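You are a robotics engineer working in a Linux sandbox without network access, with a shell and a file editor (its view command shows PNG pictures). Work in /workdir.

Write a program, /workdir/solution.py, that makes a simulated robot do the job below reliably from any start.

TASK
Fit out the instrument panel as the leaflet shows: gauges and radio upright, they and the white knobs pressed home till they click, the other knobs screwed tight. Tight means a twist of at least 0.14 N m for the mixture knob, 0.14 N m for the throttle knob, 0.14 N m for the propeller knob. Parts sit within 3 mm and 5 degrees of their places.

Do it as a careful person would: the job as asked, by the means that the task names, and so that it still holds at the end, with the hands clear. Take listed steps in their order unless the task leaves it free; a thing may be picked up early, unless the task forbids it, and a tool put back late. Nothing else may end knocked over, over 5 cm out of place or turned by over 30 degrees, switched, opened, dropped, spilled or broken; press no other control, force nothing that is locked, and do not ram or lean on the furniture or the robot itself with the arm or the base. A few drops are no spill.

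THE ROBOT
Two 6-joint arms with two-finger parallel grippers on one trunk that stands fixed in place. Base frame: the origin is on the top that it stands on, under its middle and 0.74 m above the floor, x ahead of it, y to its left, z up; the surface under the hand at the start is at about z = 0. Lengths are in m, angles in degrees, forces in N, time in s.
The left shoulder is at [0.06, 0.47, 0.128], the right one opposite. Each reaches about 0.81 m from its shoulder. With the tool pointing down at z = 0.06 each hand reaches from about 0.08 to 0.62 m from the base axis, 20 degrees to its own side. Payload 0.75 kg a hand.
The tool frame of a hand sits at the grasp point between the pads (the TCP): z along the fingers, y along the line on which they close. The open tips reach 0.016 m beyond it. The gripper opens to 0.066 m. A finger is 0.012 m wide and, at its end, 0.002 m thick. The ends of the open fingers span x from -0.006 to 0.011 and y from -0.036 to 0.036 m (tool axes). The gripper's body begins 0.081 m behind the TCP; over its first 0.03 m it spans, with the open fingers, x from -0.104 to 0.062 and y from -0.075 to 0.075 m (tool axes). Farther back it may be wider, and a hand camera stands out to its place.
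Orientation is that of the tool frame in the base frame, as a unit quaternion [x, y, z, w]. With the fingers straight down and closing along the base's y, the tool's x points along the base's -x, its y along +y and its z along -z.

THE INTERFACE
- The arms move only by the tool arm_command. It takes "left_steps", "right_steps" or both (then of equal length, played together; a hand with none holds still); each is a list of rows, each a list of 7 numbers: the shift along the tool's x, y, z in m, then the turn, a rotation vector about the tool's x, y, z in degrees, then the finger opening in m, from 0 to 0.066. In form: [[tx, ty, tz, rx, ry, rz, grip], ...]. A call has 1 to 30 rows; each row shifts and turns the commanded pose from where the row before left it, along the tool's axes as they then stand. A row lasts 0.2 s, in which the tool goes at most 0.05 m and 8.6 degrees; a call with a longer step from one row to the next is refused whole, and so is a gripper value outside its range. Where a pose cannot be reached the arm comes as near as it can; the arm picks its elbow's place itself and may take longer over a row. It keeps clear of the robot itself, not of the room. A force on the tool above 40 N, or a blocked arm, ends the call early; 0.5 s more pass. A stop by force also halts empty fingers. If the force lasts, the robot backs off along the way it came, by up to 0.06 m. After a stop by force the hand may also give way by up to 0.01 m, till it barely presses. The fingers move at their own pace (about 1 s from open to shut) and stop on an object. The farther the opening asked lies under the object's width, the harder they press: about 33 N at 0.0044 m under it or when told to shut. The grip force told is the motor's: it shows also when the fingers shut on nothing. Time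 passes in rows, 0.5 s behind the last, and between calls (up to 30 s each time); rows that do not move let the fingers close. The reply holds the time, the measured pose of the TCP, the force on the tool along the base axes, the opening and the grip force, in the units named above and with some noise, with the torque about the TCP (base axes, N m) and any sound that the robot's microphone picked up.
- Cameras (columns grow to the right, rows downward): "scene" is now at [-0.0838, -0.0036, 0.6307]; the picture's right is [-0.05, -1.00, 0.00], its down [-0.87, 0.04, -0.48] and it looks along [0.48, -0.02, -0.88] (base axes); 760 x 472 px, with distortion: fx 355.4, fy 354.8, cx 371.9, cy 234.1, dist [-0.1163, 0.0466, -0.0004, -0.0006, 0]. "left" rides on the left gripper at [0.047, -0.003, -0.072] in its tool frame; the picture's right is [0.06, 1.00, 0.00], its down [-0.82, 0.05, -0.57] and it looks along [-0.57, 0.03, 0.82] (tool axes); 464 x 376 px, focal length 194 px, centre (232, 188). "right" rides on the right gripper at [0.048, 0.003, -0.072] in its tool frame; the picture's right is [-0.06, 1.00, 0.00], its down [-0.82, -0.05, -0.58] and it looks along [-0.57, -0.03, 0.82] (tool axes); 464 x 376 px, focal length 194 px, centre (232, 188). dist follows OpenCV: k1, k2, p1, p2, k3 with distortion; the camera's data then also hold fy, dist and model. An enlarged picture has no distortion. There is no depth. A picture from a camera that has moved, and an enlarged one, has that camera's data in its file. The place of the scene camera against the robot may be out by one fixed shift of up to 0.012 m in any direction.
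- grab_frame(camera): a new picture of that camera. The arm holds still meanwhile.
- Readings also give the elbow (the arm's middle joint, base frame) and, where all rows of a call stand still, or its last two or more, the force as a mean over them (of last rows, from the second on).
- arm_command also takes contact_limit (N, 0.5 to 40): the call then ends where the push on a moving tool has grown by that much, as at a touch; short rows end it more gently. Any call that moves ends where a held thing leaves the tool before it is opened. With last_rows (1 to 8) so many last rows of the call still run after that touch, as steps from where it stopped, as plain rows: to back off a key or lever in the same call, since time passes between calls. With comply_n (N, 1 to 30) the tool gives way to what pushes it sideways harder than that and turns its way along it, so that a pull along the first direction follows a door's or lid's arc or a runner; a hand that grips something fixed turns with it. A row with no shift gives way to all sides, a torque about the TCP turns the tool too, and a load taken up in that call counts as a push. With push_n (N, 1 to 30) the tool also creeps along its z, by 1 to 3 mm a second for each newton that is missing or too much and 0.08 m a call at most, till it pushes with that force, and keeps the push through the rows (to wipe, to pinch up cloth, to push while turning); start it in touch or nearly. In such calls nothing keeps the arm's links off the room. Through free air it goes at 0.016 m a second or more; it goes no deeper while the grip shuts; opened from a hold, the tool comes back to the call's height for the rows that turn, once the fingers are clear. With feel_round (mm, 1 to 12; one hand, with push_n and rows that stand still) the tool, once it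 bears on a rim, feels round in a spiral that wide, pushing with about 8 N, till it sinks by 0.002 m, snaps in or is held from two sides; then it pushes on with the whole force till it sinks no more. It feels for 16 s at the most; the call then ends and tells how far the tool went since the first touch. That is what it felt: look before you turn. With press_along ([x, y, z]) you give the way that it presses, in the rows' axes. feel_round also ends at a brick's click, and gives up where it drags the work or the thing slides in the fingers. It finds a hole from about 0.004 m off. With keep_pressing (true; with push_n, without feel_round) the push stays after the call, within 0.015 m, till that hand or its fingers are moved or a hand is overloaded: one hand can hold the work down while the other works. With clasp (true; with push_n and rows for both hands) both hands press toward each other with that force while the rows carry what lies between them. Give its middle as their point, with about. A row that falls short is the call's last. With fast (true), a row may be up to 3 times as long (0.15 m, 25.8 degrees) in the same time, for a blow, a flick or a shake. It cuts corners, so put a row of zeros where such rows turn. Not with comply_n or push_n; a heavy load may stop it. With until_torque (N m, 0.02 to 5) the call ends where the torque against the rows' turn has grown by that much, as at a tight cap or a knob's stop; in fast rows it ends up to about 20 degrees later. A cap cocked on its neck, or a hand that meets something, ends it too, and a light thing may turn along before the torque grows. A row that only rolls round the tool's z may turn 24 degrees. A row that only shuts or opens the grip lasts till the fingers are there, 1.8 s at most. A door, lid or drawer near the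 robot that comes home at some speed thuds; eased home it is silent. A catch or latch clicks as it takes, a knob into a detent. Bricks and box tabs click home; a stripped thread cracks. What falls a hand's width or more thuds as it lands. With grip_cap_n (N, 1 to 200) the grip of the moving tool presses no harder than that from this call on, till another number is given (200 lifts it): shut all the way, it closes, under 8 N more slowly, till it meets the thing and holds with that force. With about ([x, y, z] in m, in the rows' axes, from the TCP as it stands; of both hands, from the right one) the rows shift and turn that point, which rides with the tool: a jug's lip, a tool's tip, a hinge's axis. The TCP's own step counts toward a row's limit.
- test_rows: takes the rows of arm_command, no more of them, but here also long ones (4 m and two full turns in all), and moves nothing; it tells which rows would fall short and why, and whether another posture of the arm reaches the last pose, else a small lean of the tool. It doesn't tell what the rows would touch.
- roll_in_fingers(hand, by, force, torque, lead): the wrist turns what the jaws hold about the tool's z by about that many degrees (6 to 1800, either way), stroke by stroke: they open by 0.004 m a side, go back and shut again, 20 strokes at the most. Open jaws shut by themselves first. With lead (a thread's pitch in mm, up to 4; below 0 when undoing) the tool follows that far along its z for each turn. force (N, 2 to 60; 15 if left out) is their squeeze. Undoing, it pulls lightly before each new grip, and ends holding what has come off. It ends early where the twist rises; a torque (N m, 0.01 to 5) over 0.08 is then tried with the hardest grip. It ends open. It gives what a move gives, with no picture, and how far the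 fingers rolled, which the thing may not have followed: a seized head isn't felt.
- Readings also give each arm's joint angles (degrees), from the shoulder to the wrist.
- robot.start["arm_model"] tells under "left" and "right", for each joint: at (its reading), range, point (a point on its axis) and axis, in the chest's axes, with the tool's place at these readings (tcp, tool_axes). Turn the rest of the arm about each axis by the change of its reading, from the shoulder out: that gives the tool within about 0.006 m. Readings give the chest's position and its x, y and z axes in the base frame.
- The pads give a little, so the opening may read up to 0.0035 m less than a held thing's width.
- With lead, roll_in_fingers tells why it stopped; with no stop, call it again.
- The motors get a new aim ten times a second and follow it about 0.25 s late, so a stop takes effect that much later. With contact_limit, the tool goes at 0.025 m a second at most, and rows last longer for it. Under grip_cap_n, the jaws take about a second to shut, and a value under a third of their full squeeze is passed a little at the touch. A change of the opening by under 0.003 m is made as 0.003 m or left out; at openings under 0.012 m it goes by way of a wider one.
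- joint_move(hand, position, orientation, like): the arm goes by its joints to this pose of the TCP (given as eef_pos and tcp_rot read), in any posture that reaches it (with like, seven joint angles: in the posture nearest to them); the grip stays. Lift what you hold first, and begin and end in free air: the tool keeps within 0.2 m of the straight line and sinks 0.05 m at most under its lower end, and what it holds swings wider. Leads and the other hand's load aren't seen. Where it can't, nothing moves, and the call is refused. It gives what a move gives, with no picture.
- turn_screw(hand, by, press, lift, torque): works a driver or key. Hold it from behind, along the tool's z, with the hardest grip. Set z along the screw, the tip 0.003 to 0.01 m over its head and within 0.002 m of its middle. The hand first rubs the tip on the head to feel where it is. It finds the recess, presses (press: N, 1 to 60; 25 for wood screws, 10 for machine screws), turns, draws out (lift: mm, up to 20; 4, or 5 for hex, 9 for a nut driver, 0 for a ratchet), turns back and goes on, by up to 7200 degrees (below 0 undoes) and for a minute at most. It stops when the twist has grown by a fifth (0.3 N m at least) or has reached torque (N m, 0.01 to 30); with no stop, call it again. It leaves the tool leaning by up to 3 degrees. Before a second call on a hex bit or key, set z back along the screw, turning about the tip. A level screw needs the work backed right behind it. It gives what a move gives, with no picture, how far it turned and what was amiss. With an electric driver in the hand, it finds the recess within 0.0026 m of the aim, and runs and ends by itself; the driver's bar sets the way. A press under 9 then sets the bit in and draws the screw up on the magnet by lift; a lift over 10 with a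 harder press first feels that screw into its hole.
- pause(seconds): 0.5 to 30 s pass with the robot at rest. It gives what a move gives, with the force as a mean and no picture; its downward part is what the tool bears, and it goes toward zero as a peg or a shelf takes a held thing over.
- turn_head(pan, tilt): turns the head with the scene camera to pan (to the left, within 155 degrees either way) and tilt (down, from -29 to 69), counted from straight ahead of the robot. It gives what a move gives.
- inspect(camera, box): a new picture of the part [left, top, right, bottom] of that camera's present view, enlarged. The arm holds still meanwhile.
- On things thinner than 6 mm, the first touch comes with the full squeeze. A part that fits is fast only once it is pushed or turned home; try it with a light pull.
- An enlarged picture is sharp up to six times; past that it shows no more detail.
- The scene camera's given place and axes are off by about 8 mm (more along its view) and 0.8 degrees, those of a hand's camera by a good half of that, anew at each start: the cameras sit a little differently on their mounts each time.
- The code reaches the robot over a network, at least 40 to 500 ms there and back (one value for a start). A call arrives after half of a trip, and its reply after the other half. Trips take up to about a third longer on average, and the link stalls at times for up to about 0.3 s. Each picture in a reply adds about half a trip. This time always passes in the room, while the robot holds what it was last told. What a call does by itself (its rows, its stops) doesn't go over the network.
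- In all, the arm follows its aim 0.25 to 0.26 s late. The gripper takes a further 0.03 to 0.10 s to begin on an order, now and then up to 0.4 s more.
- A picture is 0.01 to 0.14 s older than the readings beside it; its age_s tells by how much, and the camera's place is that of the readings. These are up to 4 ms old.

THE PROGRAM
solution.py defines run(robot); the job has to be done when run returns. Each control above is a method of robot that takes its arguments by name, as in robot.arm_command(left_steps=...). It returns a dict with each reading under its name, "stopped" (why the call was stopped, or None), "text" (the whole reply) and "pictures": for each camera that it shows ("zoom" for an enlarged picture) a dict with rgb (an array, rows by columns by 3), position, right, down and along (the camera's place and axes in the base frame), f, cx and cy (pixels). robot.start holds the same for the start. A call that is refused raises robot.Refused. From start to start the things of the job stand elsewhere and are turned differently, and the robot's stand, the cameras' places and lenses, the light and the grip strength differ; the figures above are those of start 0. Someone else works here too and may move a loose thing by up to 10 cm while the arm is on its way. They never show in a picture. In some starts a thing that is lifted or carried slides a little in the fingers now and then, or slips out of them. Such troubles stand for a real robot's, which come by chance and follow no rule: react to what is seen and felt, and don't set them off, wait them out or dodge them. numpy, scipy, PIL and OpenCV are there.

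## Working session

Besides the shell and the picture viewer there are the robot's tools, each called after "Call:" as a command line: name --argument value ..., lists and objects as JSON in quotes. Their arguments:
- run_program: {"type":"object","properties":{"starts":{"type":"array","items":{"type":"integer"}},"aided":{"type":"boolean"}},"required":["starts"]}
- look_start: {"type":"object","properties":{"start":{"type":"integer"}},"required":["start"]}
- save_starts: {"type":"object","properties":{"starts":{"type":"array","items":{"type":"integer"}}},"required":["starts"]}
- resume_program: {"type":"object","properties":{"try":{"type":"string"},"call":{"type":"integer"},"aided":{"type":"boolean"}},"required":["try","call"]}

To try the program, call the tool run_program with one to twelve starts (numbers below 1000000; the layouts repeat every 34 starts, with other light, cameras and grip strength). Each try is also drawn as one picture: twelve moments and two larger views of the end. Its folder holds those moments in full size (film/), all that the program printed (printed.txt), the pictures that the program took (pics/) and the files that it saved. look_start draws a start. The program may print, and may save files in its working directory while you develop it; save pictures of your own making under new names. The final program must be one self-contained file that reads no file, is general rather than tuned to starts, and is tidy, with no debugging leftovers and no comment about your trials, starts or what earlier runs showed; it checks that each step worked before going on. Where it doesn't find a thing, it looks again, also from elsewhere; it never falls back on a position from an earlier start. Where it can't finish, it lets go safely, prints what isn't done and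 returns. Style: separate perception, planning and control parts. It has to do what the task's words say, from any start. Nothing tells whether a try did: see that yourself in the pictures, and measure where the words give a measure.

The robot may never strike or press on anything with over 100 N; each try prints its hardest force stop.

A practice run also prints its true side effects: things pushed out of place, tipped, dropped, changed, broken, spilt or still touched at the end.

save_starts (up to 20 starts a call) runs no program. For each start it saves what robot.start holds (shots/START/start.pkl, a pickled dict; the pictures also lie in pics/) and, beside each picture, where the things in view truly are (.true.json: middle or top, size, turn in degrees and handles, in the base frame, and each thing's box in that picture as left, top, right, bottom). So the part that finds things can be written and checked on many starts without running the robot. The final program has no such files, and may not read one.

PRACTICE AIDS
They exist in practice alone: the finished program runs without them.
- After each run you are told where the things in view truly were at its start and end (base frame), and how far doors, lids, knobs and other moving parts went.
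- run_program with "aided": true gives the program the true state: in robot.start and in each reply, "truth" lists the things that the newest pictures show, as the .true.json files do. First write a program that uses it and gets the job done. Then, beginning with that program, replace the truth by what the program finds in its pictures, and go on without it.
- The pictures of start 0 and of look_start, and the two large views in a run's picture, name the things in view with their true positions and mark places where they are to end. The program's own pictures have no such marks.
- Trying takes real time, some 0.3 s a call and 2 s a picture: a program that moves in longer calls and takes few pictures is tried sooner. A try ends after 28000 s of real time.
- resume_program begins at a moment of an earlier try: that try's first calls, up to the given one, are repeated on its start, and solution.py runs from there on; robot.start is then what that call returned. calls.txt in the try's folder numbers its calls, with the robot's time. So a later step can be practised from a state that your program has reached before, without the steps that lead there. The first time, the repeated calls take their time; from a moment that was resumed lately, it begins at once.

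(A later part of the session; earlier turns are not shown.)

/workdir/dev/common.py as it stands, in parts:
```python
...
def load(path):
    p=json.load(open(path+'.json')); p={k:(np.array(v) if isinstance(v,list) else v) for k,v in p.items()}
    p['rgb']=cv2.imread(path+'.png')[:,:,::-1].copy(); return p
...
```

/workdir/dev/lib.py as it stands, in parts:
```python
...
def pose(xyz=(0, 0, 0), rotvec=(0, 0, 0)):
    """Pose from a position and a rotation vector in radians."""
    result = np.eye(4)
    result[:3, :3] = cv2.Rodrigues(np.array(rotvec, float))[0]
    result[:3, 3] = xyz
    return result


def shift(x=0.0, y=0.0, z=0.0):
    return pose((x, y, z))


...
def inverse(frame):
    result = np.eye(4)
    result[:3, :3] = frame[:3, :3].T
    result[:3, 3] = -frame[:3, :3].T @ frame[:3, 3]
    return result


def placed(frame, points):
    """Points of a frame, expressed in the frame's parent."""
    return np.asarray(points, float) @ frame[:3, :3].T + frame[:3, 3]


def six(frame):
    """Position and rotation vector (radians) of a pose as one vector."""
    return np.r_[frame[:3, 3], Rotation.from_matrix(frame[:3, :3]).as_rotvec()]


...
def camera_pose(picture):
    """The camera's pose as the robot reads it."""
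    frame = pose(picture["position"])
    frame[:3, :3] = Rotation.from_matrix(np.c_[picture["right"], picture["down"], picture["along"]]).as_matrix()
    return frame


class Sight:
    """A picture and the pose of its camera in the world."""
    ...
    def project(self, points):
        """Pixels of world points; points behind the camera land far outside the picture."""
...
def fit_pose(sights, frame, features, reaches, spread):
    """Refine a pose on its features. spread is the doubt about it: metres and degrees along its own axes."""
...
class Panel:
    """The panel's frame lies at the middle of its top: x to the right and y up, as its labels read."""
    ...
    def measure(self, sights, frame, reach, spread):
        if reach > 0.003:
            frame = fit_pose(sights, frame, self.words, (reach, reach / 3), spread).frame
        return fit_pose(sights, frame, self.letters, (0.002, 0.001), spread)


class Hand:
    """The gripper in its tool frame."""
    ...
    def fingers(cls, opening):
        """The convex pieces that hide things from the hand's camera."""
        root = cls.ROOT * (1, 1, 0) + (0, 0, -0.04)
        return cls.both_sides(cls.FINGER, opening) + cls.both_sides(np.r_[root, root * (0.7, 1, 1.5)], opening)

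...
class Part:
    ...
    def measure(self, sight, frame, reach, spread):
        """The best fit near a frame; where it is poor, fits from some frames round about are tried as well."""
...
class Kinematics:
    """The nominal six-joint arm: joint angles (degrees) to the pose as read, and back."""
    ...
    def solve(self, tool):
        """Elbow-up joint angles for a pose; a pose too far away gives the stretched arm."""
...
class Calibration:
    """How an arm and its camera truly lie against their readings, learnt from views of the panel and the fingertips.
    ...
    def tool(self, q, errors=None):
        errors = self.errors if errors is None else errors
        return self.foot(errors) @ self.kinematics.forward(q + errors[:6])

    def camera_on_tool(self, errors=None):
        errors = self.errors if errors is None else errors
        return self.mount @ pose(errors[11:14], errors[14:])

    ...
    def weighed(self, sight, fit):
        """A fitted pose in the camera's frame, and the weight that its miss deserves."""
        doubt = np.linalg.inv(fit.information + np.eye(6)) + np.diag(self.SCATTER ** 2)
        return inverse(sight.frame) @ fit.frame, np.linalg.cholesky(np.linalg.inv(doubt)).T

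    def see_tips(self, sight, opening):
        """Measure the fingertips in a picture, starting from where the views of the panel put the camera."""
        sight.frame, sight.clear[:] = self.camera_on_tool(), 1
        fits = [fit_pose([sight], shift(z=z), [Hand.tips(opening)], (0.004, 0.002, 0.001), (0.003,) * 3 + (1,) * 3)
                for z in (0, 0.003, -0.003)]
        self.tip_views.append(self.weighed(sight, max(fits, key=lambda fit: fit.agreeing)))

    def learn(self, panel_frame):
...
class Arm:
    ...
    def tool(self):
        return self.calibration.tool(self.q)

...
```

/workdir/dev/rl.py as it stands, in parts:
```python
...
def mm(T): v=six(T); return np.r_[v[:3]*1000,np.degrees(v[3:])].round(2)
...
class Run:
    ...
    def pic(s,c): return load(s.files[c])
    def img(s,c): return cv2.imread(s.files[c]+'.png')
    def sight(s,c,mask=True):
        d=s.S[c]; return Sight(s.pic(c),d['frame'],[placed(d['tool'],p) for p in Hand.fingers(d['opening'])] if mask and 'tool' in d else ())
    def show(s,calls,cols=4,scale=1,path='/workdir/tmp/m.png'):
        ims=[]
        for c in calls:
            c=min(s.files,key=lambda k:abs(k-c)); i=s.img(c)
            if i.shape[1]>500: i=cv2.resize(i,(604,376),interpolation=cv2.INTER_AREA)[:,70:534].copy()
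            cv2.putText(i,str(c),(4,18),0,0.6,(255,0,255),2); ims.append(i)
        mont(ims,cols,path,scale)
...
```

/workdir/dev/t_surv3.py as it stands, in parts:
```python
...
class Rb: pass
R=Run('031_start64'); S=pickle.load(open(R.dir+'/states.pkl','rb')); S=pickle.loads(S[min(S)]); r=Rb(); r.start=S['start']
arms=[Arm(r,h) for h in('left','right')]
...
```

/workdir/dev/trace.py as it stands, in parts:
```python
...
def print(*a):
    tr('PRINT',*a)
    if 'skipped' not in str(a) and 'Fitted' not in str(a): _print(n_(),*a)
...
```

```bash
cd /workdir/dev; cat > t_cal7.py <<'E'
from rl import *
for a in sys.argv[1:]:
    run,h=a.split(':'); R=Run(run); S=pickle.load(open(R.dir+'/states.pkl','rb')); S=pickle.loads(S[min(S)])
    i=['left','right'].index(h); c=Calibration(Kinematics(S['start'],h),h); vars(c).update(S['cal'][i])
    print(a,c.errors[:6].round(1),(c.errors[6:14]*1e3).round(1),np.degrees(c.errors[14:]).round(1), 'panel',mm(S['panel']))
    cam=c.camera_on_tool()
    for q,seen,w in c.panel_views:
        m=inverse(c.tool(q)@cam@seen)@S['panel']; print('   view',q.round(0),mm(m),(w@six(m)).round(1))
    for seen,w in c.tip_views:
        m=inverse(cam@seen); print('   tip ',mm(m),(w@six(m)).round(1), mm(inverse(c.mount)@inverse(seen)))
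E
python3 t_cal7.py 042_start154:right 042_start154:left 035_start131:left 035_start131:right 034_start117:right 031_start67:right 038_start179:right
```

```text
042_start154:right [-0.   1.1 -1.5  1.  -0.9  3. ] [ -1.3  -1.   -1.    3.8   2.9  -4.4   2.8 -12.4] [ 0.1 -0.2 -0.2] panel [ 292.5  -144.31   51.     -0.      0.    -89.84]
   view [55.  7. 95.  0. 78.  0.] [ 1.12 -0.66  0.12  0.09  0.06 -0.04] [ 3.7 -2.1  0.4  0.7  0.7 -0.6]
   view [  40.   13.   92.   18.   82. -111.] [ 0.29  0.7  -0.29 -0.17  0.06  0.05] [ 1.   2.4 -0.7 -1.8  0.8  0.6]
   view [ 69.  10.  94. -21.  83. -75.] [ 0.22  0.84  0.23 -0.2   0.13 -0.  ] [ 0.6  2.7  0.8 -1.3  1.3 -0.1]
   view [42. 10. 93. 18. 84. 71.] [-0.78 -0.39  0.27  0.2  -0.17 -0.02] [-2.4 -1.2  0.7  1.5 -1.8 -0.2]
   view [ 71.  12.  92. -21.  84. 107.] [-0.83 -0.31 -0.32  0.08 -0.09  0.  ] [-2.7 -1.1 -1.   0.7 -1.   0. ]
   tip  [-1.49  0.01  0.74  0.3  -0.02  0.21] [-4.2 -0.2  1.4 -0.1 -0.2  0.4] [ -3.67   3.54 -10.95   0.05  -0.54  -0.17]
   tip  [-1.26 -0.07  0.1   0.22 -0.13  0.07] [-3.9 -0.4  0.2  0.4 -0.3  0.2] [ -4.02   3.55 -11.6   -0.05  -0.39  -0.23]
   tip  [-1.4  -0.08  0.53 -0.02 -0.15  0.01] [-4.  -0.3  1.  -0.1 -0.4  0. ] [ -4.43   3.41 -11.16  -0.06  -0.15  -0.14]
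   tip  [-1.45 -0.09  0.34 -0.06 -0.3  -0.1 ] [-4.2 -0.   0.6  0.4 -0.7 -0.2] [ -4.62   3.32 -11.28  -0.2   -0.05  -0.2 ]
   tip  [-1.4   0.01  0.45  0.25 -0.2   0.11] [-4.  -0.1  0.9  0.3 -0.3  0.2] [ -3.85   3.34 -11.25  -0.12  -0.43  -0.21]
042_start154:left [ 0.4  0.3 -0.2 -1.7  0.6 -2.8] [ 2.5  4.6 -0.2  3.7 -2.3  5.8 -1.1 -1.3] [-0.  -0.1 -0.1] panel [ 292.5  -144.31   51.     -0.      0.    -89.84]
   view [65. 39. 45.  0. 96.  0.] [0.08 0.03 0.03 0.03 0.   0.01] [0.3 0.1 0.1 0.2 0.  0.2]
   view [ 77.  43.  41. -18.  99. 103.] [-0.06 -0.11 -0.09 -0.01  0.02 -0.02] [-0.2 -0.3 -0.3 -0.1  0.2 -0.2]
   view [54. 40. 44. 22. 98. 85.] [-0.01 -0.01 -0.03  0.02 -0.07 -0.01] [-0.1 -0.  -0.   0.4 -0.5 -0.1]
   view [ 74.  40.  44. -18.  98. -79.] [-0.12  0.07  0.15 -0.01  0.01  0.02] [-0.3  0.2  0.5 -0.2  0.1  0.2]
   view [ 51.  41.  44.  21.  98. -97.] [ 0.15  0.01 -0.1  -0.02  0.01  0.01] [ 0.4  0.1 -0.3 -0.2  0.1  0.1]
   tip  [-0.02 -0.1   0.04 -0.09  0.05 -0.09] [-0.1 -0.2  0.1  0.2  0.1 -0.2] [ 5.48 -1.02 -1.28  0.02  0.02 -0.11]
   tip  [ 0.04 -0.08 -0.14 -0.18  0.06 -0.09] [ 0.  -0.1 -0.3 -0.2  0.1 -0.2] [ 5.39 -0.96 -1.47  0.02  0.09 -0.06]
   tip  [-0.11 -0.12  0.17 -0.39 -0.02 -0.24] [-0.3  0.   0.5 -0.2 -0.1 -0.6] [ 4.95 -1.15 -1.16 -0.07  0.35 -0.07]
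   tip  [ 0.01 -0.02 -0.17 -0.03 -0.01 -0.  ] [-0.  -0.1 -0.4 -0.1 -0.  -0. ] [ 5.72 -1.   -1.46 -0.04 -0.08 -0.08]
   tip  [-0.01 -0.06  0.06 -0.04  0.11 -0.03] [-0.1 -0.1  0.1  0.1  0.2 -0.1] [ 5.63 -0.95 -1.26  0.08 -0.06 -0.09]
035_start131:left [-0.3 -0.8 -0.6 -1.4 -1.6  1.3] [-9.5 -5.5 -2.1 14.8  9.8 -0.4 -6.4 -5.6] [ 0.2  0.1 -0.2] panel [244.15  -2.85  51.     0.     0.   -89.42]
   view [69. 28. 64.  0. 88.  0.] [-2.02  0.91  0.88 -0.21  0.09  0.13] [-6.6  2.9  2.6 -1.7  0.9  1.8]
   view [ 81.  37.  53. -18.  96.  99.] [ 0.63  0.11 -0.14  0.04  0.01 -0.39] [ 2.1  0.3 -0.5 -0.2  0.6 -5.1]
   view [58. 33. 56. 21. 97. 78.] [ 0.11 -0.19  0.09  0.16  0.01 -0.11] [ 0.4 -0.6  0.1  1.2  0.  -1.5]
   view [ 79.  33.  59. -18.  94. -82.] [ 0.06 -0.44 -0.29 -0.04 -0.09  0.22] [ 0.2 -1.5 -1.  -0.4 -1.1  3. ]
   view [  55.   35.   56.   21.   97. -105.] [ 0.13 -0.18 -0.22  0.02  0.01  0.01] [ 0.4 -0.6 -0.7  0.2  0.1  0.1]
   tip  [-0.08 -0.13  0.13 -0.1  -0.11 -0.13] [-0.1 -0.2  0.3  0.3 -0.3 -0.3] [-0.77 -6.62 -5.39  0.08  0.23 -0.25]
   tip  [-0.09 -0.14  0.12 -0.11 -0.07 -0.11] [-0.2 -0.3  0.3  0.1 -0.2 -0.2] [-0.79 -6.55 -5.4   0.12  0.23 -0.23]
   tip  [-0.03 -0.17 -0.13 -0.03 -0.04 -0.12] [-0.2 -0.3 -0.3  0.5 -0.1 -0.2] [-0.71 -6.41 -5.64  0.16  0.17 -0.28]
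   tip  [-0.09 -0.07  0.05 -0.17  0.03 -0.06] [-0.2 -0.1  0.1 -0.4  0.1 -0.1] [-0.74 -6.36 -5.46  0.22  0.25 -0.15]
   tip  [-0.01 -0.08  0.07 -0.11  0.01 -0.04] [ 0.  -0.2  0.1 -0.2  0.  -0.1] [-0.66 -6.46 -5.49  0.2   0.19 -0.17]
035_start131:right [-0.1 -0.1  0.   2.2 -2.4  0.5] [  2.1  -7.9   1.4 -13.8  -5.2  -0.6  -3.4   1.1] [-0.7  0.1  0.4] panel [244.15  -2.85  51.     0.     0.   -89.42]
   view [68. 28. 64.  0. 88. -0.] [ 1.09  0.37  0.16  0.03 -0.16 -0.07] [ 3.5  1.3  0.  -0.2 -1.3 -0.9]
   view [  56.   35.   55.   18.   97. -102.] [-0.24 -0.15 -0.03 -0.01 -0.08 -0.18] [-0.8 -0.5 -0.1 -0.3 -1.2 -2.3]
   view [ 80.  33.  56. -21.  97. -81.] [-0.2  -0.4  -0.02 -0.08  0.01  0.05] [-0.7 -1.3 -0.  -0.6  0.1  0.7]
   view [58. 34. 56. 18. 96. 80.] [-0.43  0.32 -0.02  0.08  0.1   0.27] [-1.5  1.1 -0.1  1.   1.2  3.8]
   view [ 82.  35.  54. -21.  97. 102.] [ 0.14 -0.16  0.12  0.01  0.02 -0.03] [ 0.5 -0.5  0.4  0.2  0.3 -0.4]
   tip  [ 0.08  0.1   0.02  0.03 -0.05  0.03] [ 0.3  0.3  0.1 -0.  -0.1  0.1] [-0.46 -3.54  1.05 -0.78  0.04  0.4 ]
   tip  [-0.01  0.13  0.2   0.04 -0.07  0.06] [ 0.1  0.3  0.5 -0.2 -0.2  0.2] [-0.38 -3.61  1.24 -0.8   0.01  0.42]
   tip  [0.04 0.17 0.06 0.08 0.01 0.09] [ 0.1  0.4  0.1 -0.2  0.   0.2] [-0.27 -3.45  1.1  -0.72 -0.04  0.42]
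   tip  [ 0.01  0.14  0.01  0.14 -0.05  0.09] [ 0.1  0.3 -0.   0.  -0.2  0.2] [-0.23 -3.51  1.08 -0.79 -0.08  0.38]
   tip  [ 0.02  0.15  0.08  0.1  -0.04  0.06] [ 0.1  0.4  0.2  0.1 -0.1  0.2] [-0.29 -3.52  1.13 -0.77 -0.04  0.38]
034_start117:right [-0.4  0.  -0.4  1.9  0.8 -2.3] [ 4.3 -0.2 -1.2 -2.3  2.4 -0.6 -5.3  7.3] [-0.5 -0.3  0.3] panel [290.52  52.64  51.     0.     0.   -90.16]
   view [ 65.  50.  21.  -1. 117.  -1.] [ 0.02  0.03 -0.05  0.01 -0.01  0.01] [ 0.1  0.1 -0.2  0.1 -0.1  0.1]
   view [ 53.  51.  22.  19. 112. -94.] [ 1.06 -0.32  0.28 -0.01  0.01 -0.  ] [ 3.5 -1.1  0.9 -0.1  0.1 -0. ]
   view [ 75.  51.  21. -23. 118. -86.] [-0.87  0.15 -0.08  0.01 -0.02  0.03] [-2.9  0.5 -0.3  0.1 -0.2  0.5]
   view [ 56.  51.  22.  19. 112.  86.] [ 0.63 -0.11  0.05  0.04  0.   -0.03] [ 2.1 -0.4  0.2  0.4 -0.  -0.4]
   view [ 76.  55.  20. -21. 118.  95.] [-0.79  0.26 -0.22 -0.03  0.   -0.01] [-2.6  0.8 -0.7 -0.3  0.1 -0.1]
   tip  [ 0.03 -0.02  0.17  0.09  0.03  0.04] [ 0.2 -0.1  0.4  0.1  0.1  0.1] [-0.49 -5.35  7.42 -0.49 -0.36  0.25]
   tip  [ 0.05 -0.02  0.07  0.11 -0.    0.07] [ 0.2 -0.2  0.1  0.  -0.   0.2] [-0.44 -5.36  7.33 -0.53 -0.39  0.26]
   tip  [ 0.02 -0.06  0.07  0.05 -0.03  0.02] [ 0.1 -0.2  0.2  0.2 -0.1  0. ] [-0.6  -5.38  7.35 -0.56 -0.31  0.25]
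   tip  [ 0.05 -0.02  0.02  0.16  0.01  0.09] [ 0.2 -0.2  0.   0.2  0.1  0.2] [-0.37 -5.33  7.29 -0.52 -0.45  0.25]
   tip  [0.03 0.04 0.13 0.06 0.04 0.1 ] [ 0.1 -0.   0.3 -0.4  0.1  0.3] [-0.42 -5.32  7.39 -0.49 -0.37  0.31]
031_start67:right [ 0.7 -0.5  0.1  0.5 -0.4 -2. ] [-2.4  6.4  1.7 -6.7  6.5 -3.6  4.3 -0.3] [ 0.3 -0.4  0. ] panel [280.31  61.29  51.     0.     0.   -89.29]
   view [66. 36. 49.  0. 94.  0.] [ 0.39  0.52  0.43 -0.03 -0.04 -0.04] [ 1.3  1.7  1.3 -0.2 -0.4 -0.5]
   view [ 52.  42.  44.  19.  98. -99.] [-0.26 -0.05 -0.07  0.01  0.01 -0.06] [-0.8 -0.1 -0.2  0.1  0.  -0.8]
   view [ 75.  41.  45. -20.  98. -81.] [ 0.34 -0.45 -0.17 -0.02 -0.02  0.  ] [ 1.1 -1.5 -0.6 -0.2 -0.2  0. ]
   view [55. 42. 42. 19. 99. 83.] [-0.24  0.05 -0.24  0.02 -0.01  0.08] [-0.8  0.2 -0.8  0.2 -0.1  1.1]
   view [ 77.  43.  42. -20. 100. 101.] [-0.21 -0.08  0.1  -0.03  0.03  0.01] [-0.7 -0.2  0.3 -0.3  0.3  0.2]
   tip  [0.07 0.02 0.04 0.12 0.14 0.08] [ 0.1 -0.1  0.  -0.1  0.2  0.2] [-3.34  4.46 -0.27  0.41 -0.59  0.03]
   tip  [0.03 0.01 0.03 0.17 0.02 0.08] [ 0.1 -0.1  0.1  0.1 -0.   0.2] [-3.28  4.31 -0.27  0.29 -0.63  0.01]
   tip  [0.02 0.   0.05 0.08 0.04 0.04] [ 0.1 -0.1  0.1  0.   0.1  0.1] [-3.45  4.35 -0.24  0.32 -0.53  0.03]
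   tip  [ 0.06  0.02 -0.02  0.19  0.09  0.11] [ 0.1 -0.1 -0.1  0.1  0.3  0.3] [-3.22  4.43 -0.32  0.36 -0.67  0.01]
   tip  [-0.03  0.01  0.05  0.09 -0.19  0.05] [ 0.  -0.1  0.2  0.1 -0.5  0.2] [-3.43  4.04 -0.24  0.08 -0.53  0.03]
038_start179:right [ 0.7  0.4 -0.3 -1.3  2.3  2.2] [ 5.7  5.  -2.1 -3.1 -5.9 -2.1  0.3  1.6] [-0.1  0.3  0.3] panel [287.2  -44.05  51.     0.     0.   -89.75]
   view [62. 23. 71.  0. 86.  0.] [ 0.56  0.43  0.08 -0.03 -0.06 -0.03] [ 1.9  1.4  0.3 -0.3 -0.6 -0.4]
   view [  48.   27.   68.   20.   88. -106.] [-0.07 -0.26  0.14 -0.01 -0.01  0.  ] [-0.2 -0.8  0.5 -0.1 -0.1  0. ]
   view [ 72.  26.  69. -18.  87. -80.] [-0.02 -0.23 -0.23 -0.    0.    0.01] [-0.1 -0.8 -0.7 -0.   0.   0.2]
   view [50. 25. 69. 21. 87. 76.] [-0.28  0.14 -0.16  0.03  0.02  0.03] [-0.9  0.5 -0.5  0.3  0.3  0.4]
   view [ 75.  28.  67. -18.  88. 103.] [-0.12 -0.06  0.14  0.01  0.03 -0.01] [-0.4 -0.2  0.4  0.2  0.3 -0.1]
   tip  [ 0.05  0.04 -0.    0.14 -0.01  0.07] [ 0.2  0.   0.   0.2 -0.1  0.2] [-1.85  0.19  1.55 -0.12  0.1   0.29]
   tip  [ 0.05  0.02  0.02  0.07 -0.06  0.02] [ 0.2  0.   0.1  0.1 -0.2  0.1] [-2.    0.11  1.57 -0.17  0.19  0.3 ]
   tip  [ 0.08  0.04 -0.02  0.11  0.04  0.06] [ 0.2  0.  -0.1  0.   0.1  0.2] [-1.89  0.26  1.52 -0.07  0.13  0.3 ]
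   tip  [ 0.06  0.05 -0.04  0.14  0.02  0.09] [ 0.2 -0.  -0.1 -0.   0.1  0.2] [-1.82  0.25  1.52 -0.1   0.09  0.31]
   tip  [ 0.09  0.1  -0.04  0.24  0.03  0.14] [ 0.3  0.1 -0.2  0.1  0.1  0.4] [-1.61  0.24  1.49 -0.08 -0.02  0.29]
```

```bash
cd /workdir/dev; cat > t_cal8.py <<'E'
from rl import *
run,h=sys.argv[1].split(':'); R=Run(run); S=pickle.load(open(R.dir+'/states.pkl','rb')); S=pickle.loads(S[min(S)])
i=['left','right'].index(h); c=Calibration(Kinematics(S['start'],h),h); vars(c).update(S['cal'][i])
calls=[k for k,d in R.S.items() if d.get('hand')==h][:5]; print(calls)
tips=c.tip_views; c.tip_views=[]; c.learn(S['panel']); print('panel only',c.errors[:6].round(1),(c.errors[6:14]*1e3).round(1),np.degrees(c.errors[14:]).round(1))
cam=c.camera_on_tool()
for q,seen,w in c.panel_views:
    m=inverse(c.tool(q)@cam@seen)@S['panel']; print('   view',q.round(0),mm(m),(w@six(m)).round(1))
ims=[]
for k,(seen,w) in list(zip(calls,tips))[:2]:
    s=R.sight(k,False); s.frame=inverse(seen); print(R.S[k]['opening'],s.focal,s.centre)
    im=cv2.resize(R.img(k),None,fx=3,fy=3,interpolation=cv2.INTER_CUBIC); im=(255*(im/255.)**0.6).astype(np.uint8)
    for seg in Hand.tips(R.S[k]['opening']).segments:
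        p=(s.project(seg)+0.5)*3-0.5; cv2.line(im,tuple((p[0]*16).astype(int)),tuple((p[1]*16).astype(int)),(0,255,0),1,cv2.LINE_AA,4)
    ims.append(im[450:])
    s.frame=cam
    for z in (0,0.003,-0.003,0.006,-0.006):
        f=fit_pose([s],shift(z=z),[Hand.tips(R.S[k]['opening'])],(0.004,0.002,0.001),(0.003,)*3+(1,)*3); print(z,round(f.agreeing,1),round(f.in_view,1),mm(f.frame))
cv2.imwrite('/workdir/tmp/m.png',np.vstack(ims))
E
python3 t_cal8.py 042_start154:right
```

```text
[20, 22, 24, 26, 28]
panel only [-0.   0.6 -1.2  1.  -0.9  2.8] [ -0.3   0.4  -2.1   1.1   5.2  -4.3   1.9 -13.8] [-0.1 -0.3 -0. ]
   view [55.  7. 95.  0. 78.  0.] [ 0.5  -0.14  0.17 -0.01 -0.05 -0.03] [ 1.7 -0.5  0.6 -0.1 -0.6 -0.4]
   view [  40.   13.   92.   18.   82. -111.] [-0.1  -0.11  0.   -0.04  0.01  0.05] [-0.3 -0.3  0.1 -0.3  0.3  0.6]
   view [ 69.  10.  94. -21.  83. -75.] [-0.19 -0.05 -0.1  -0.    0.02 -0.  ] [-0.7 -0.2 -0.3  0.   0.2 -0. ]
   view [42. 10. 93. 18. 84. 71.] [-0.08  0.17 -0.03  0.04 -0.   -0.01] [-0.2  0.6 -0.1  0.3 -0.  -0.2]
   view [ 71.  12.  92. -21.  84. 107.] [-0.09  0.12 -0.08 -0.01  0.01  0.01] [-0.3  0.4 -0.3 -0.1  0.2  0.1]
0.066 [193.5 193.5] [231.5 187.5]
0 7.1 9.5 [ 2.7   0.06 -1.31 -0.27  0.01  0.05]
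0.003 5.7 8.9 [ 1.16 -1.23  3.36 -0.02 -0.11 -0.38]
-0.003 7.4 9.6 [ 2.77  0.06 -1.5  -0.3  -0.15 -0.03]
0.006 5.6 8.8 [ 1.01 -1.37  3.93  0.05 -0.21 -0.45]
-0.006 7.3 9.6 [ 2.78  0.08 -1.49 -0.24  0.12  0.08]
0.066 [193.5 193.5] [231.5 187.5]
0 8.6 9.5 [ 2.54  0.14 -0.86 -0.22 -0.05  0.11]
0.003 8.4 9.4 [ 2.57  0.12 -0.9  -0.15  0.06  0.15]
-0.003 8.6 9.5 [ 2.59  0.08 -1.02 -0.3  -0.01  0.08]
0.006 6.4 8.8 [ 0.53  1.95  5.17 -0.39 -0.18  0.77]
-0.006 8.6 9.5 [ 2.64  0.12 -1.27 -0.16 -0.01  0.13]
```

View /workdir/tmp/m.png

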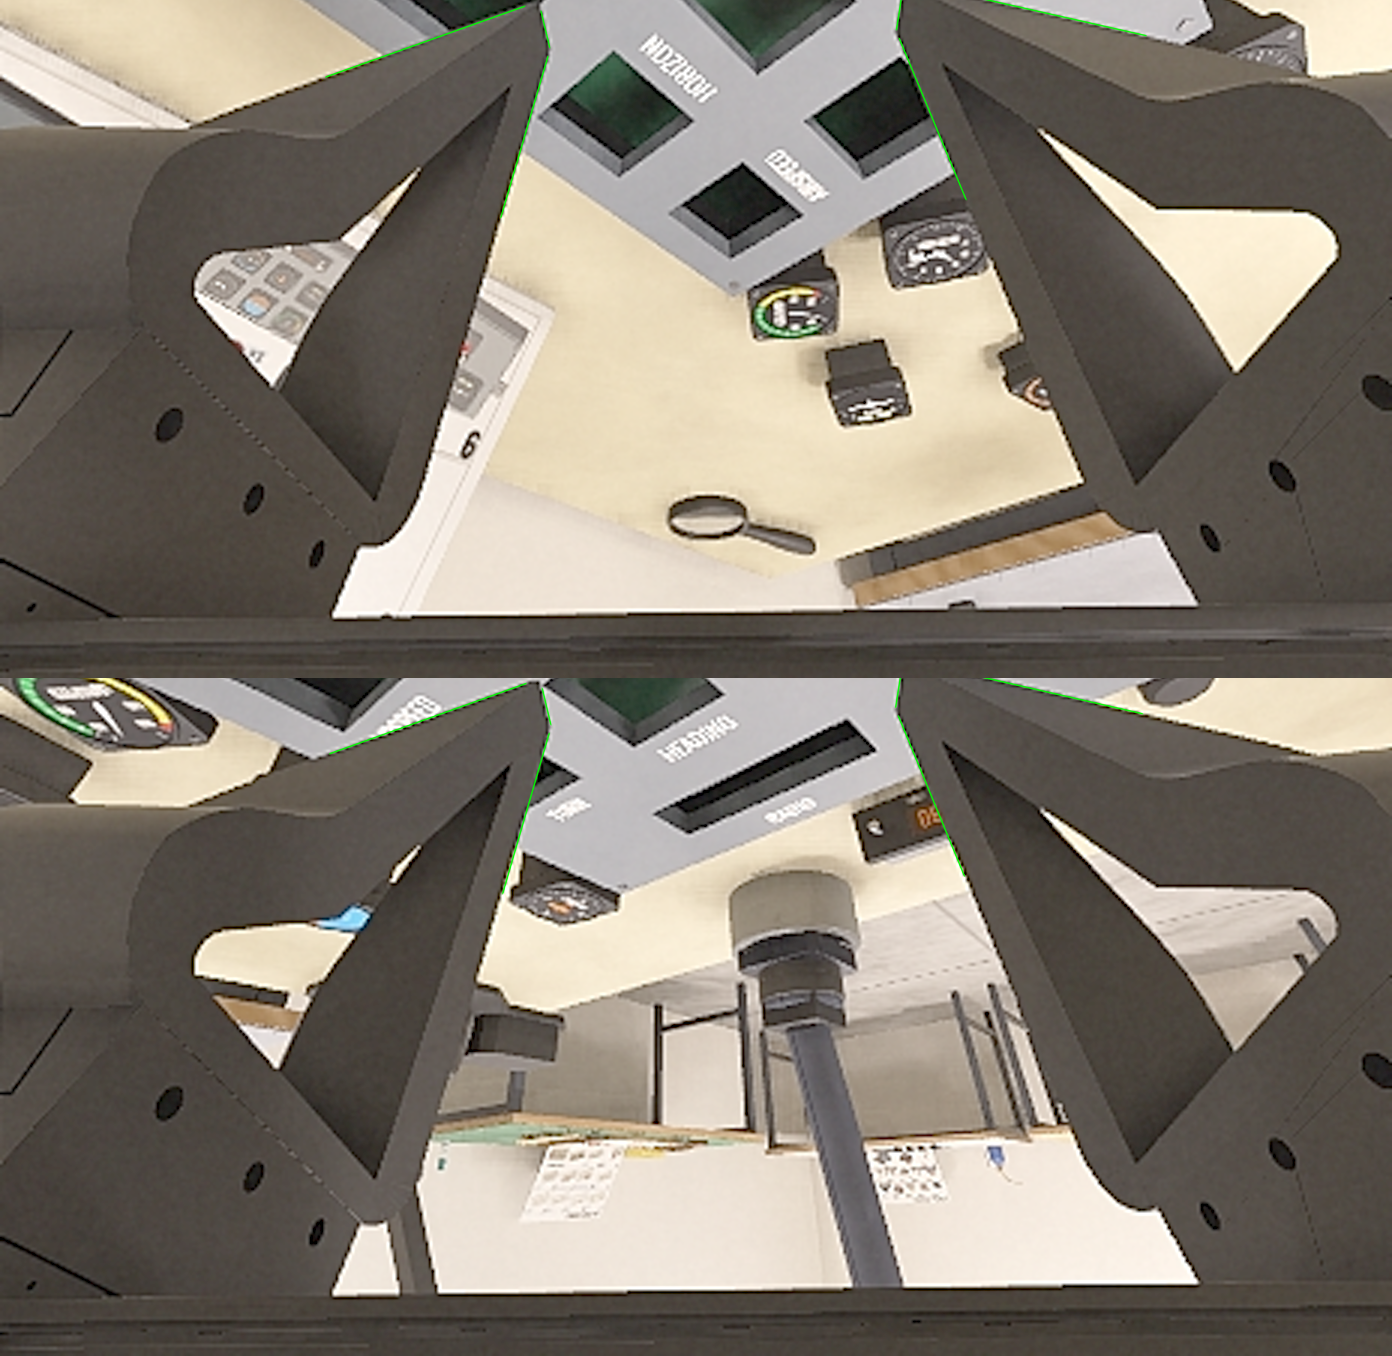

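```bash
cd /workdir/dev; cat > t_cal9.py <<'E'
from rl import *
for a in sys.argv[1:]:
  run,h=a.split(':'); R=Run(run); S=pickle.load(open(R.dir+'/states.pkl','rb')); S=pickle.loads(S[min(S)])
  i=['left','right'].index(h); c0=Calibration(Kinematics(S['start'],h),h); vars(c0).update(S['cal'][i])
  calls=[k for k,d in R.S.items() if d.get('hand')==h][:5]; P=Panel(); P.frame=S['panel']; print(a)
  for k in (0.97,0.98,0.99,1,1.01,1.02,1.03):
    c=Calibration(c0.kinematics,h); c.errors=c0.errors.copy(); ss=[]; ag=[]
    for call in calls:
        d=R.S[call]; tool=c0.tool(d['q']); s=Sight(R.pic(call),tool@c0.camera_on_tool(),[placed(tool,p) for p in Hand.fingers(d['opening'])]); s.focal=s.focal*k
        fit=P.measure([s],P.frame,0.01,(0.015,0.015,0.008,3,3,3)); c.panel_views.append((d['q'],*c.weighed(s,fit))); ss.append(s); ag.append((fit.agreeing,fit.in_view))
    c.learn(P.frame); po=c.errors.copy(); cam=c.camera_on_tool()
    r0=np.sqrt(np.mean([(w@six(inverse(c.tool(q)@cam@seen)@P.frame))**2 for q,seen,w in c.panel_views]))
    for s in ss: c.see_tips(s,0.066)
    c.learn(P.frame); cam=c.camera_on_tool()
    r1=np.sqrt(np.mean([(w@six(inverse(c.tool(q)@cam@seen)@P.frame))**2 for q,seen,w in c.panel_views])); r2=np.sqrt(np.mean([(w@six(inverse(cam@seen)))**2 for seen,w in c.tip_views]))
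    print(k,'panel only %.2f'%r0,(po[11:14]*1e3).round(1),'both %.2f %.2f'%(r1,r2),(c.errors[11:14]*1e3).round(1),[(int(x),int(y)) for x,y in ag])
E
python3 t_cal9.py 042_start154:right 042_start154:left 035_start131:left 034_start117:right
```

```text
042_start154:right
0.97 panel only 0.87 [-4.3  3.5 -9.7] both 1.08 0.82 [-4.5  3.4 -8.3] [(21, 21), (20, 25), (23, 23), (24, 24), (21, 21)]
0.98 panel only 0.69 [ -4.2   3.  -11.1] both 1.16 1.01 [-4.4  3.3 -9.7] [(21, 21), (22, 25), (23, 23), (24, 24), (21, 21)]
0.99 panel only 0.53 [ -4.3   2.4 -12.4] both 1.32 1.30 [ -4.4   3.1 -11. ] [(21, 21), (22, 25), (23, 23), (24, 24), (21, 21)]
1 panel only 0.46 [ -4.3   1.9 -13.7] both 1.49 1.72 [ -4.4   2.8 -12.4] [(21, 21), (22, 25), (23, 23), (24, 24), (21, 21)]
1.01 panel only 0.49 [ -4.3   1.3 -15.1] both 1.68 2.18 [ -4.4   2.5 -13.7] [(21, 21), (22, 25), (23, 23), (24, 24), (21, 21)]
1.02 panel only 0.61 [ -4.3   0.8 -16.5] both 1.88 2.70 [ -4.4   2.2 -15. ] [(21, 21), (22, 25), (23, 23), (24, 24), (21, 21)]
1.03 panel only 0.77 [ -4.2   0.3 -18. ] both 2.04 3.33 [ -4.2   2.2 -16.8] [(21, 21), (21, 25), (23, 23), (24, 24), (21, 21)]
042_start154:left
0.97 panel only 1.18 [6.  0.5 3.1] both 1.78 1.09 [ 5.9 -0.7  2.1] [(25, 25), (13, 13), (15, 15), (15, 15), (19, 19)]
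0.98 panel only 0.82 [ 6.  -0.1  1.6] both 1.19 0.74 [ 5.9 -0.8  1. ] [(25, 25), (13, 13), (15, 15), (15, 15), (19, 19)]
0.99 panel only 0.46 [ 5.9 -0.7  0.2] both 0.61 0.40 [ 5.8 -1.  -0.2] [(25, 25), (13, 13), (15, 15), (15, 15), (19, 19)]
1 panel only 0.22 [ 5.9 -1.2 -1.2] both 0.24 0.20 [ 5.8 -1.1 -1.3] [(25, 25), (13, 13), (15, 15), (15, 15), (19, 19)]
1.01 panel only 0.43 [ 5.9 -1.8 -2.6] both 0.65 0.43 [ 5.8 -1.2 -2.5] [(25, 25), (13, 13), (15, 15), (15, 15), (19, 19)]
1.02 panel only 0.76 [ 5.8 -2.3 -4. ] both 1.19 0.75 [ 5.7 -1.3 -3.6] [(25, 25), (13, 13), (15, 15), (15, 15), (19, 19)]
1.03 panel only 1.10 [ 5.8 -2.9 -5.5] both 1.75 1.09 [ 5.7 -1.5 -4.8] [(25, 25), (13, 13), (15, 15), (15, 15), (19, 19)]
035_start131:left
0.97 panel only 2.09 [ 0.  -4.6 -2.1] both 2.35 0.89 [-0.2 -6.1 -2.3] [(19, 20), (19, 24), (23, 23), (25, 25), (21, 25)]
0.98 panel only 1.97 [-0.  -5.1 -3.5] both 2.09 0.63 [-0.3 -6.2 -3.4] [(20, 20), (24, 24), (23, 23), (25, 25), (25, 25)]
0.99 panel only 1.91 [-0.1 -5.6 -4.9] both 1.96 0.39 [-0.3 -6.3 -4.5] [(20, 20), (24, 24), (23, 23), (25, 25), (25, 25)]
1 panel only 1.88 [-0.1 -6.  -6.3] both 1.95 0.22 [-0.4 -6.4 -5.7] [(20, 20), (24, 24), (23, 23), (25, 25), (25, 25)]
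1.01 panel only 1.85 [-0.1 -6.5 -7.7] both 2.01 0.35 [-0.5 -6.5 -6.9] [(20, 20), (24, 24), (23, 23), (25, 25), (25, 25)]
1.02 panel only 1.83 [-0.2 -7.  -9.1] both 2.14 0.62 [-0.6 -6.6 -8. ] [(20, 20), (24, 24), (23, 23), (25, 25), (22, 25)]
1.03 panel only 1.82 [ -0.3  -7.4 -10.6] both 2.35 0.92 [-0.7 -6.8 -9.2] [(20, 20), (20, 24), (23, 23), (25, 25), (19, 25)]
034_start117:right
0.97 panel only 1.27 [-1.  -2.8 10.2] both 2.03 1.06 [-0.7 -5.  10.4] [(24, 24), (21, 24), (21, 21), (24, 24), (17, 18)]
0.98 panel only 1.07 [-1.  -3.3  8.7] both 1.55 0.74 [-0.7 -5.1  9.4] [(24, 24), (21, 24), (21, 21), (24, 24), (17, 18)]
0.99 panel only 0.96 [-0.9 -3.7  7.3] both 1.22 0.44 [-0.6 -5.2  8.4] [(24, 24), (22, 24), (21, 21), (24, 24), (19, 19)]
1 panel only 0.93 [-0.9 -4.2  6. ] both 1.09 0.19 [-0.6 -5.3  7.3] [(24, 24), (22, 24), (21, 21), (24, 24), (19, 19)]
1.01 panel only 1.01 [-0.9 -4.8  4.7] both 1.24 0.37 [-0.6 -5.4  6.3] [(24, 24), (22, 24), (21, 21), (24, 24), (19, 19)]
1.02 panel only 1.17 [-0.8 -5.2  3.2] both 1.61 0.68 [-0.6 -5.5  5.2] [(24, 24), (21, 24), (21, 21), (24, 24), (17, 19)]
1.03 panel only 1.37 [-0.8 -5.6  1.7] both 2.09 0.98 [-0.6 -5.5  4.2] [(24, 24), (21, 24), (21, 21), (24, 24), (17, 19)]
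```

```bash
cd /workdir/dev; cat > t_cal10.py <<'E'
from rl import *
for a in sys.argv[1:]:
  run,h=a.split(':'); R=Run(run); st=R.L[0][2]
  def rd(r): return pose(r[h+"_eef_pos"], Rotation.from_quat(r[h+"_tcp_rot"]).as_rotvec())
  M=Calibration.MOUNTS[h]; K=Kinematics(st,h)
  print(a,'start mount',mm(inverse(M)@inverse(rd(st))@camera_pose(st['pictures'][h])),'chest',st['chest position'])
  calls=[k for k,d in R.S.items() if d.get('hand')==h][:5]
  for k in calls:
    r=R.L[k][2]; prev=R.L[k-1][2]; 
    print('  ',k,R.L[k][0],(h+'_eef_pos') in r,mm(inverse(M)@inverse(rd(prev))@camera_pose(r['pictures'][h])),r['pictures'][h].get('age_s'),(R.S[k]['q']-K.solve(rd(prev))).round(2), prev[h+'_joint angles'])
E
python3 t_cal10.py 042_start154:right 042_start154:left 035_start131:left 034_start117:right
```

```text
042_start154:right start mount [-1.09 -0.32  5.1  -0.01 -0.04  0.07] chest [0.0001, -0.0001, 0.128]
   20 grab_frame False [ 0.46 -0.75  5.58 -0.08  0.   -0.1 ] 0.091 [ 0.5   0.39 -0.41 -0.06 -0.06  0.43] [54.3, 6.5, 0.0, 95.2, 0.3, 78.4, -0.2]
   22 grab_frame False [ 0.83 -0.68  4.7   0.01 -0.1  -0.03] 0.098 [ 0.78 -0.64  0.71  0.13 -0.39  0.72] [38.8, 13.9, 0.0, 91.5, 18.1, 82.4, -112.2]
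   24 grab_frame False [ 0.83  0.29  4.84  0.21  0.05 -0.02] 0.094 [ 0.69  0.    0.11 -0.11  0.22  0.65] [68.1, 10.4, 0.0, 93.5, -20.5, 82.8, -75.8]
   26 grab_frame False [-1.28  0.14  5.21  0.06 -0.04  0.19] 0.083 [ 0.09 -0.41  0.7   0.09 -0.35  0.17] [41.4, 10.4, 0.0, 91.9, 18.3, 83.8, 70.5]
   28 grab_frame False [-0.51 -0.85  5.32 -0.27 -0.1   0.11] 0.102 [-0.02 -0.25  0.22 -0.25  0.14  0.14] [70.8, 12.3, 0.0, 91.4, -20.3, 84.0, 106.8]
042_start154:left start mount [ 0.23 -0.16 -0.31  0.01 -0.09 -0.02] chest [0.0001, -0.0001, 0.128]
   9 grab_frame False [-0.75  0.18  0.1  -0.08 -0.01 -0.02] 0.085 [ 0.05  0.13 -0.22  0.02  0.    0.06] [64.9, 38.7, 0.0, 44.9, 0.2, 96.2, 0.0]
   11 grab_frame False [-0.51  0.12 -0.48 -0.02  0.01 -0.18] 0.105 [ 0.    0.21 -0.42 -0.06  0.12  0.08] [76.9, 42.7, 0.0, 41.6, -17.9, 99.1, 103.2]
   13 grab_frame False [-0.34 -0.18 -0.61  0.19 -0.07  0.04] 0.088 [-0.01  0.24 -0.44  0.2   0.17  0.02] [54.0, 39.8, 0.0, 44.8, 21.4, 97.4, 85.4]
   15 grab_frame False [ 0.01  0.37  0.15 -0.04 -0.1  -0.02] 0.086 [ 0.    0.19 -0.32  0.06  0.2  -0.07] [74.0, 40.2, 0.0, 44.3, -18.1, 98.0, -79.3]
   17 grab_frame False [ 0.65  0.5   0.02 -0.26 -0.04  0.14] 0.079 [-0.04  0.28 -0.56  0.27  0.23 -0.04] [51.5, 40.8, 0.0, 44.8, 21.3, 97.4, -97.2]
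035_start131:left start mount [-0.79  0.25 -0.03  0.01  0.06 -0.09] chest [-0.0002, 0.0001, 0.128]
   17 grab_frame False [ 0.11  0.97  0.88 -0.17 -0.15 -0.08] 0.126 [-0.07  0.02  0.    0.15 -0.2  -0.09] [68.7, 27.6, 0.0, 64.1, 0.2, 88.6, 0.2]
   19 grab_frame False [-0.61  0.49  0.16  0.01  0.16 -0.15] 0.105 [-0.05 -0.11  0.16  0.02 -0.03  0.19] [81.0, 36.7, 0.0, 53.2, -18.4, 96.1, 99.1]
   21 grab_frame False [-0.38  0.26 -0.11  0.17  0.   -0.15] 0.133 [-0.08 -0.16  0.32  0.17 -0.18  0.01] [57.6, 33.5, 0.0, 55.8, 20.5, 96.6, 77.8]
   23 grab_frame False [ 0.93 -0.15 -0.22 -0.04 -0.06 -0.07] 0.128 [-0.05  0.07 -0.12  0.05  0.11 -0.04] [78.6, 33.1, 0.0, 58.9, -18.5, 94.4, -81.8]
   25 grab_frame False [ 0.55  0.16 -0.37 -0.26  0.01 -0.01] 0.113 [-0.1  -0.01 -0.02  0.24  0.11 -0.05] [54.8, 34.6, 0.0, 56.0, 20.3, 96.4, -104.6]
034_start117:right start mount [ 1.17 -0.92 -0.6  -0.06 -0.02 -0.02] chest [0.0001, 0.0002, 0.128]
   58 grab_frame False [ 1.42  0.38  0.18 -0.07 -0.03 -0.04] 0.036 [ 0.01 -0.31  0.58 -0.06 -0.34 -0.03] [64.5, 60.1, 0.0, 2.0, -0.8, 126.5, -1.3]
   62 grab_frame False [-0.87  1.13  1.51  0.13 -0.09 -0.11] 0.03 [ 0.07 -0.14  0.27 -0.15 -0.29 -0.07] [53.4, 61.4, 0.0, 1.3, 20.5, 121.7, -90.4]
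   66 grab_frame False [-0.28  1.45  0.28  0.08 -0.12  0.03] 0.053 [ 0.02 -0.31  0.61 -0.03 -0.34  0.2 ] [75.0, 60.6, 0.0, 2.3, -25.0, 126.4, -90.4]
   70 grab_frame False [ 0.38 -1.18 -0.2  -0.02  0.04  0.07] 0.042 [-0.03 -0.45  0.89 -0.08 -0.48 -0.16] [55.7, 61.0, 0.0, 1.3, 20.6, 122.1, 90.3]
   74 grab_frame False [ 0.49 -0.68 -1.14  0.03 -0.01  0.15] 0.032 [-0.02 -0.43  0.82  0.09 -0.46  0.28] [75.6, 63.3, 0.0, 3.4, -22.6, 125.4, 91.1]
```

```bash
cd /workdir/dev; cat > t_cal11.py <<'E'
from rl import *
rows=[]
for d in sorted(glob.glob('/workdir/runs/0[234]*')):
  if not os.path.exists(d+'/log.pkl'): continue
  L=pickle.load(open(d+'/log.pkl','rb'))
  for h in('left','right'):
    def rd(r): return pose(r[h+"_eef_pos"], Rotation.from_quat(r[h+"_tcp_rot"]).as_rotvec())
    M=Calibration.MOUNTS[h]; A=[];b=[];rot=[]; last=None
    for n,k,r in L:
        if h+'_eef_pos' in r: last=rd(r)
        p=r['pictures'].get(h) if n in('grab_frame','start') else None
        if p and last is not None:
            c=last@M; A.append(np.c_[c[:3,:3],np.eye(3)]); b.append(np.array(p['position'])-c[:3,3]); rot.append(mm(inverse(c)@camera_pose(p))[3:])
    if len(A)<6: continue
    A=np.vstack(A+[0.02*np.eye(6)]); b=np.concatenate(b+[np.zeros(6)]); x=np.linalg.lstsq(A,b,rcond=None)[0]
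    rows.append((os.path.basename(d),h,(x*1e3).round(1),round(1e3*np.std(A@x-b),2),np.median(rot,0).round(2),len(rot)))
print(len(rows))
X=np.array([r[2] for r in rows]); print('median abs',np.median(np.abs(X),0),'mean',X.mean(0))
for r in rows:
    if np.abs(r[2][:3]).max()>0.9 or np.abs(r[4]).max()>0.15: print(*r)
E
python3 t_cal11.py; cat /workdir/start0/pics/000_right.json; python3 - <<'E'
import pickle
L=pickle.load(open('/workdir/runs/042_start154/log.pkl','rb'))
print(L[0][2].keys()); print(L[0][2]['pictures']['right']); print(L[0][2]['text'][:3000])
print(L[20][2]['text']); print(L[20][2].keys())
E
```

```text
218
median abs [0.  0.1 0.2 0.5 0.5 0.3] mean [ 0.0124  0.0495 -0.0073  0.0729 -0.0844 -0.0766]
025_start7 left [ 0.1 -0.5  1.1 -0.6 -0.8  1.5] 0.35 [-0.08 -0.01 -0.03] 6
025_start8 right [-0.1 -0.1  5.2  0.2  1.4  0. ] 0.32 [ 0.02 -0.01  0.  ] 10
026_start13 left [ 0.1  0.2 -0.2 -0.5 -0.5 -0.1] 0.28 [ 0.07 -0.16  0.03] 25
028_start4 left [ 0.1 -0.5  1.2 -0.2 -0.2  1.5] 0.46 [ 0.   -0.02 -0.03] 98
042_start154 right [-0.  -0.   5.  -0.4 -0.9 -0.2] 0.23 [ 0.01 -0.03  0.04] 79
{"position": [0.2734, -0.1449, 0.3186], "right": [0.0566, 0.9983, -0.0096], "down": [0.8216, -0.0412, 0.5685], "along": [0.5672, -0.0401, -0.8226], "f": 193.5, "cx": 232.0, "cy": 188.0, "age_s": 0.031}dict_keys(['stopped', 'text', 'time', 'left_eef_pos', 'left_tcp_rot', 'left_wrist_force', 'left_wrist_torque', 'left_grip_width', 'left_grasp_force', 'left_joint angles', 'left_elbow', 'right_eef_pos', 'right_tcp_rot', 'right_wrist_force', 'right_wrist_torque', 'right_grip_width', 'right_grasp_force', 'right_joint angles', 'right_elbow', 'chest position', 'chest axes', 'head pan, tilt', 'truth', 'pictures', 'arm_model'])
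{'position': array([ 0.2232, -0.2298,  0.4052]), 'right': array([ 0.0593,  0.9982, -0.0082]), 'down': array([ 0.82  , -0.0441,  0.5707]), 'along': array([ 0.5692, -0.0405, -0.8212]), 'f': 193.5, 'cx': 232.0, 'cy': 188.0, 'age_s': 0.091}
time: 0.0
left_eef_pos: [0.2894, 0.026, 0.2448]
left_tcp_rot: [0.001, 1.0, 0.007, -0.003]
left_wrist_force: [1.2, -0.7, 0.2]
left_wrist_torque: [0.04, -0.01, -0.06]
left_grip_width: 0.066
left_grasp_force: 0.0
left_joint angles: [62.7, 35.4, 0.0, 33.9, 0.0, 111.6, 62.6]
left_elbow: [0.162, 0.2733, 0.3379]
right_eef_pos: [0.2677, -0.2319, 0.3376]
right_tcp_rot: [-0.001, 1.0, -0.004, -0.003]
right_wrist_force: [-0.2, -0.9, -0.3]
right_wrist_torque: [0.0, -0.04, 0.0]
right_grip_width: 0.066
right_grasp_force: 0.1
right_joint angles: [48.9, -4.3, 0.0, 73.6, 0.0, 111.2, 48.8]
right_elbow: [0.0839, -0.4421, 0.4321]
chest position: [0.0001, -0.0001, 0.128]
chest axes: [[1.0, -0.0002, 0.0], [0.0002, 1.0, 0.0], [0.0, 0.0, 1.0]]
head pan, tilt: [-7.2, 59.1]
taken
dict_keys(['stopped', 'text', 'taken', 'truth', 'pictures', 'real'])
```

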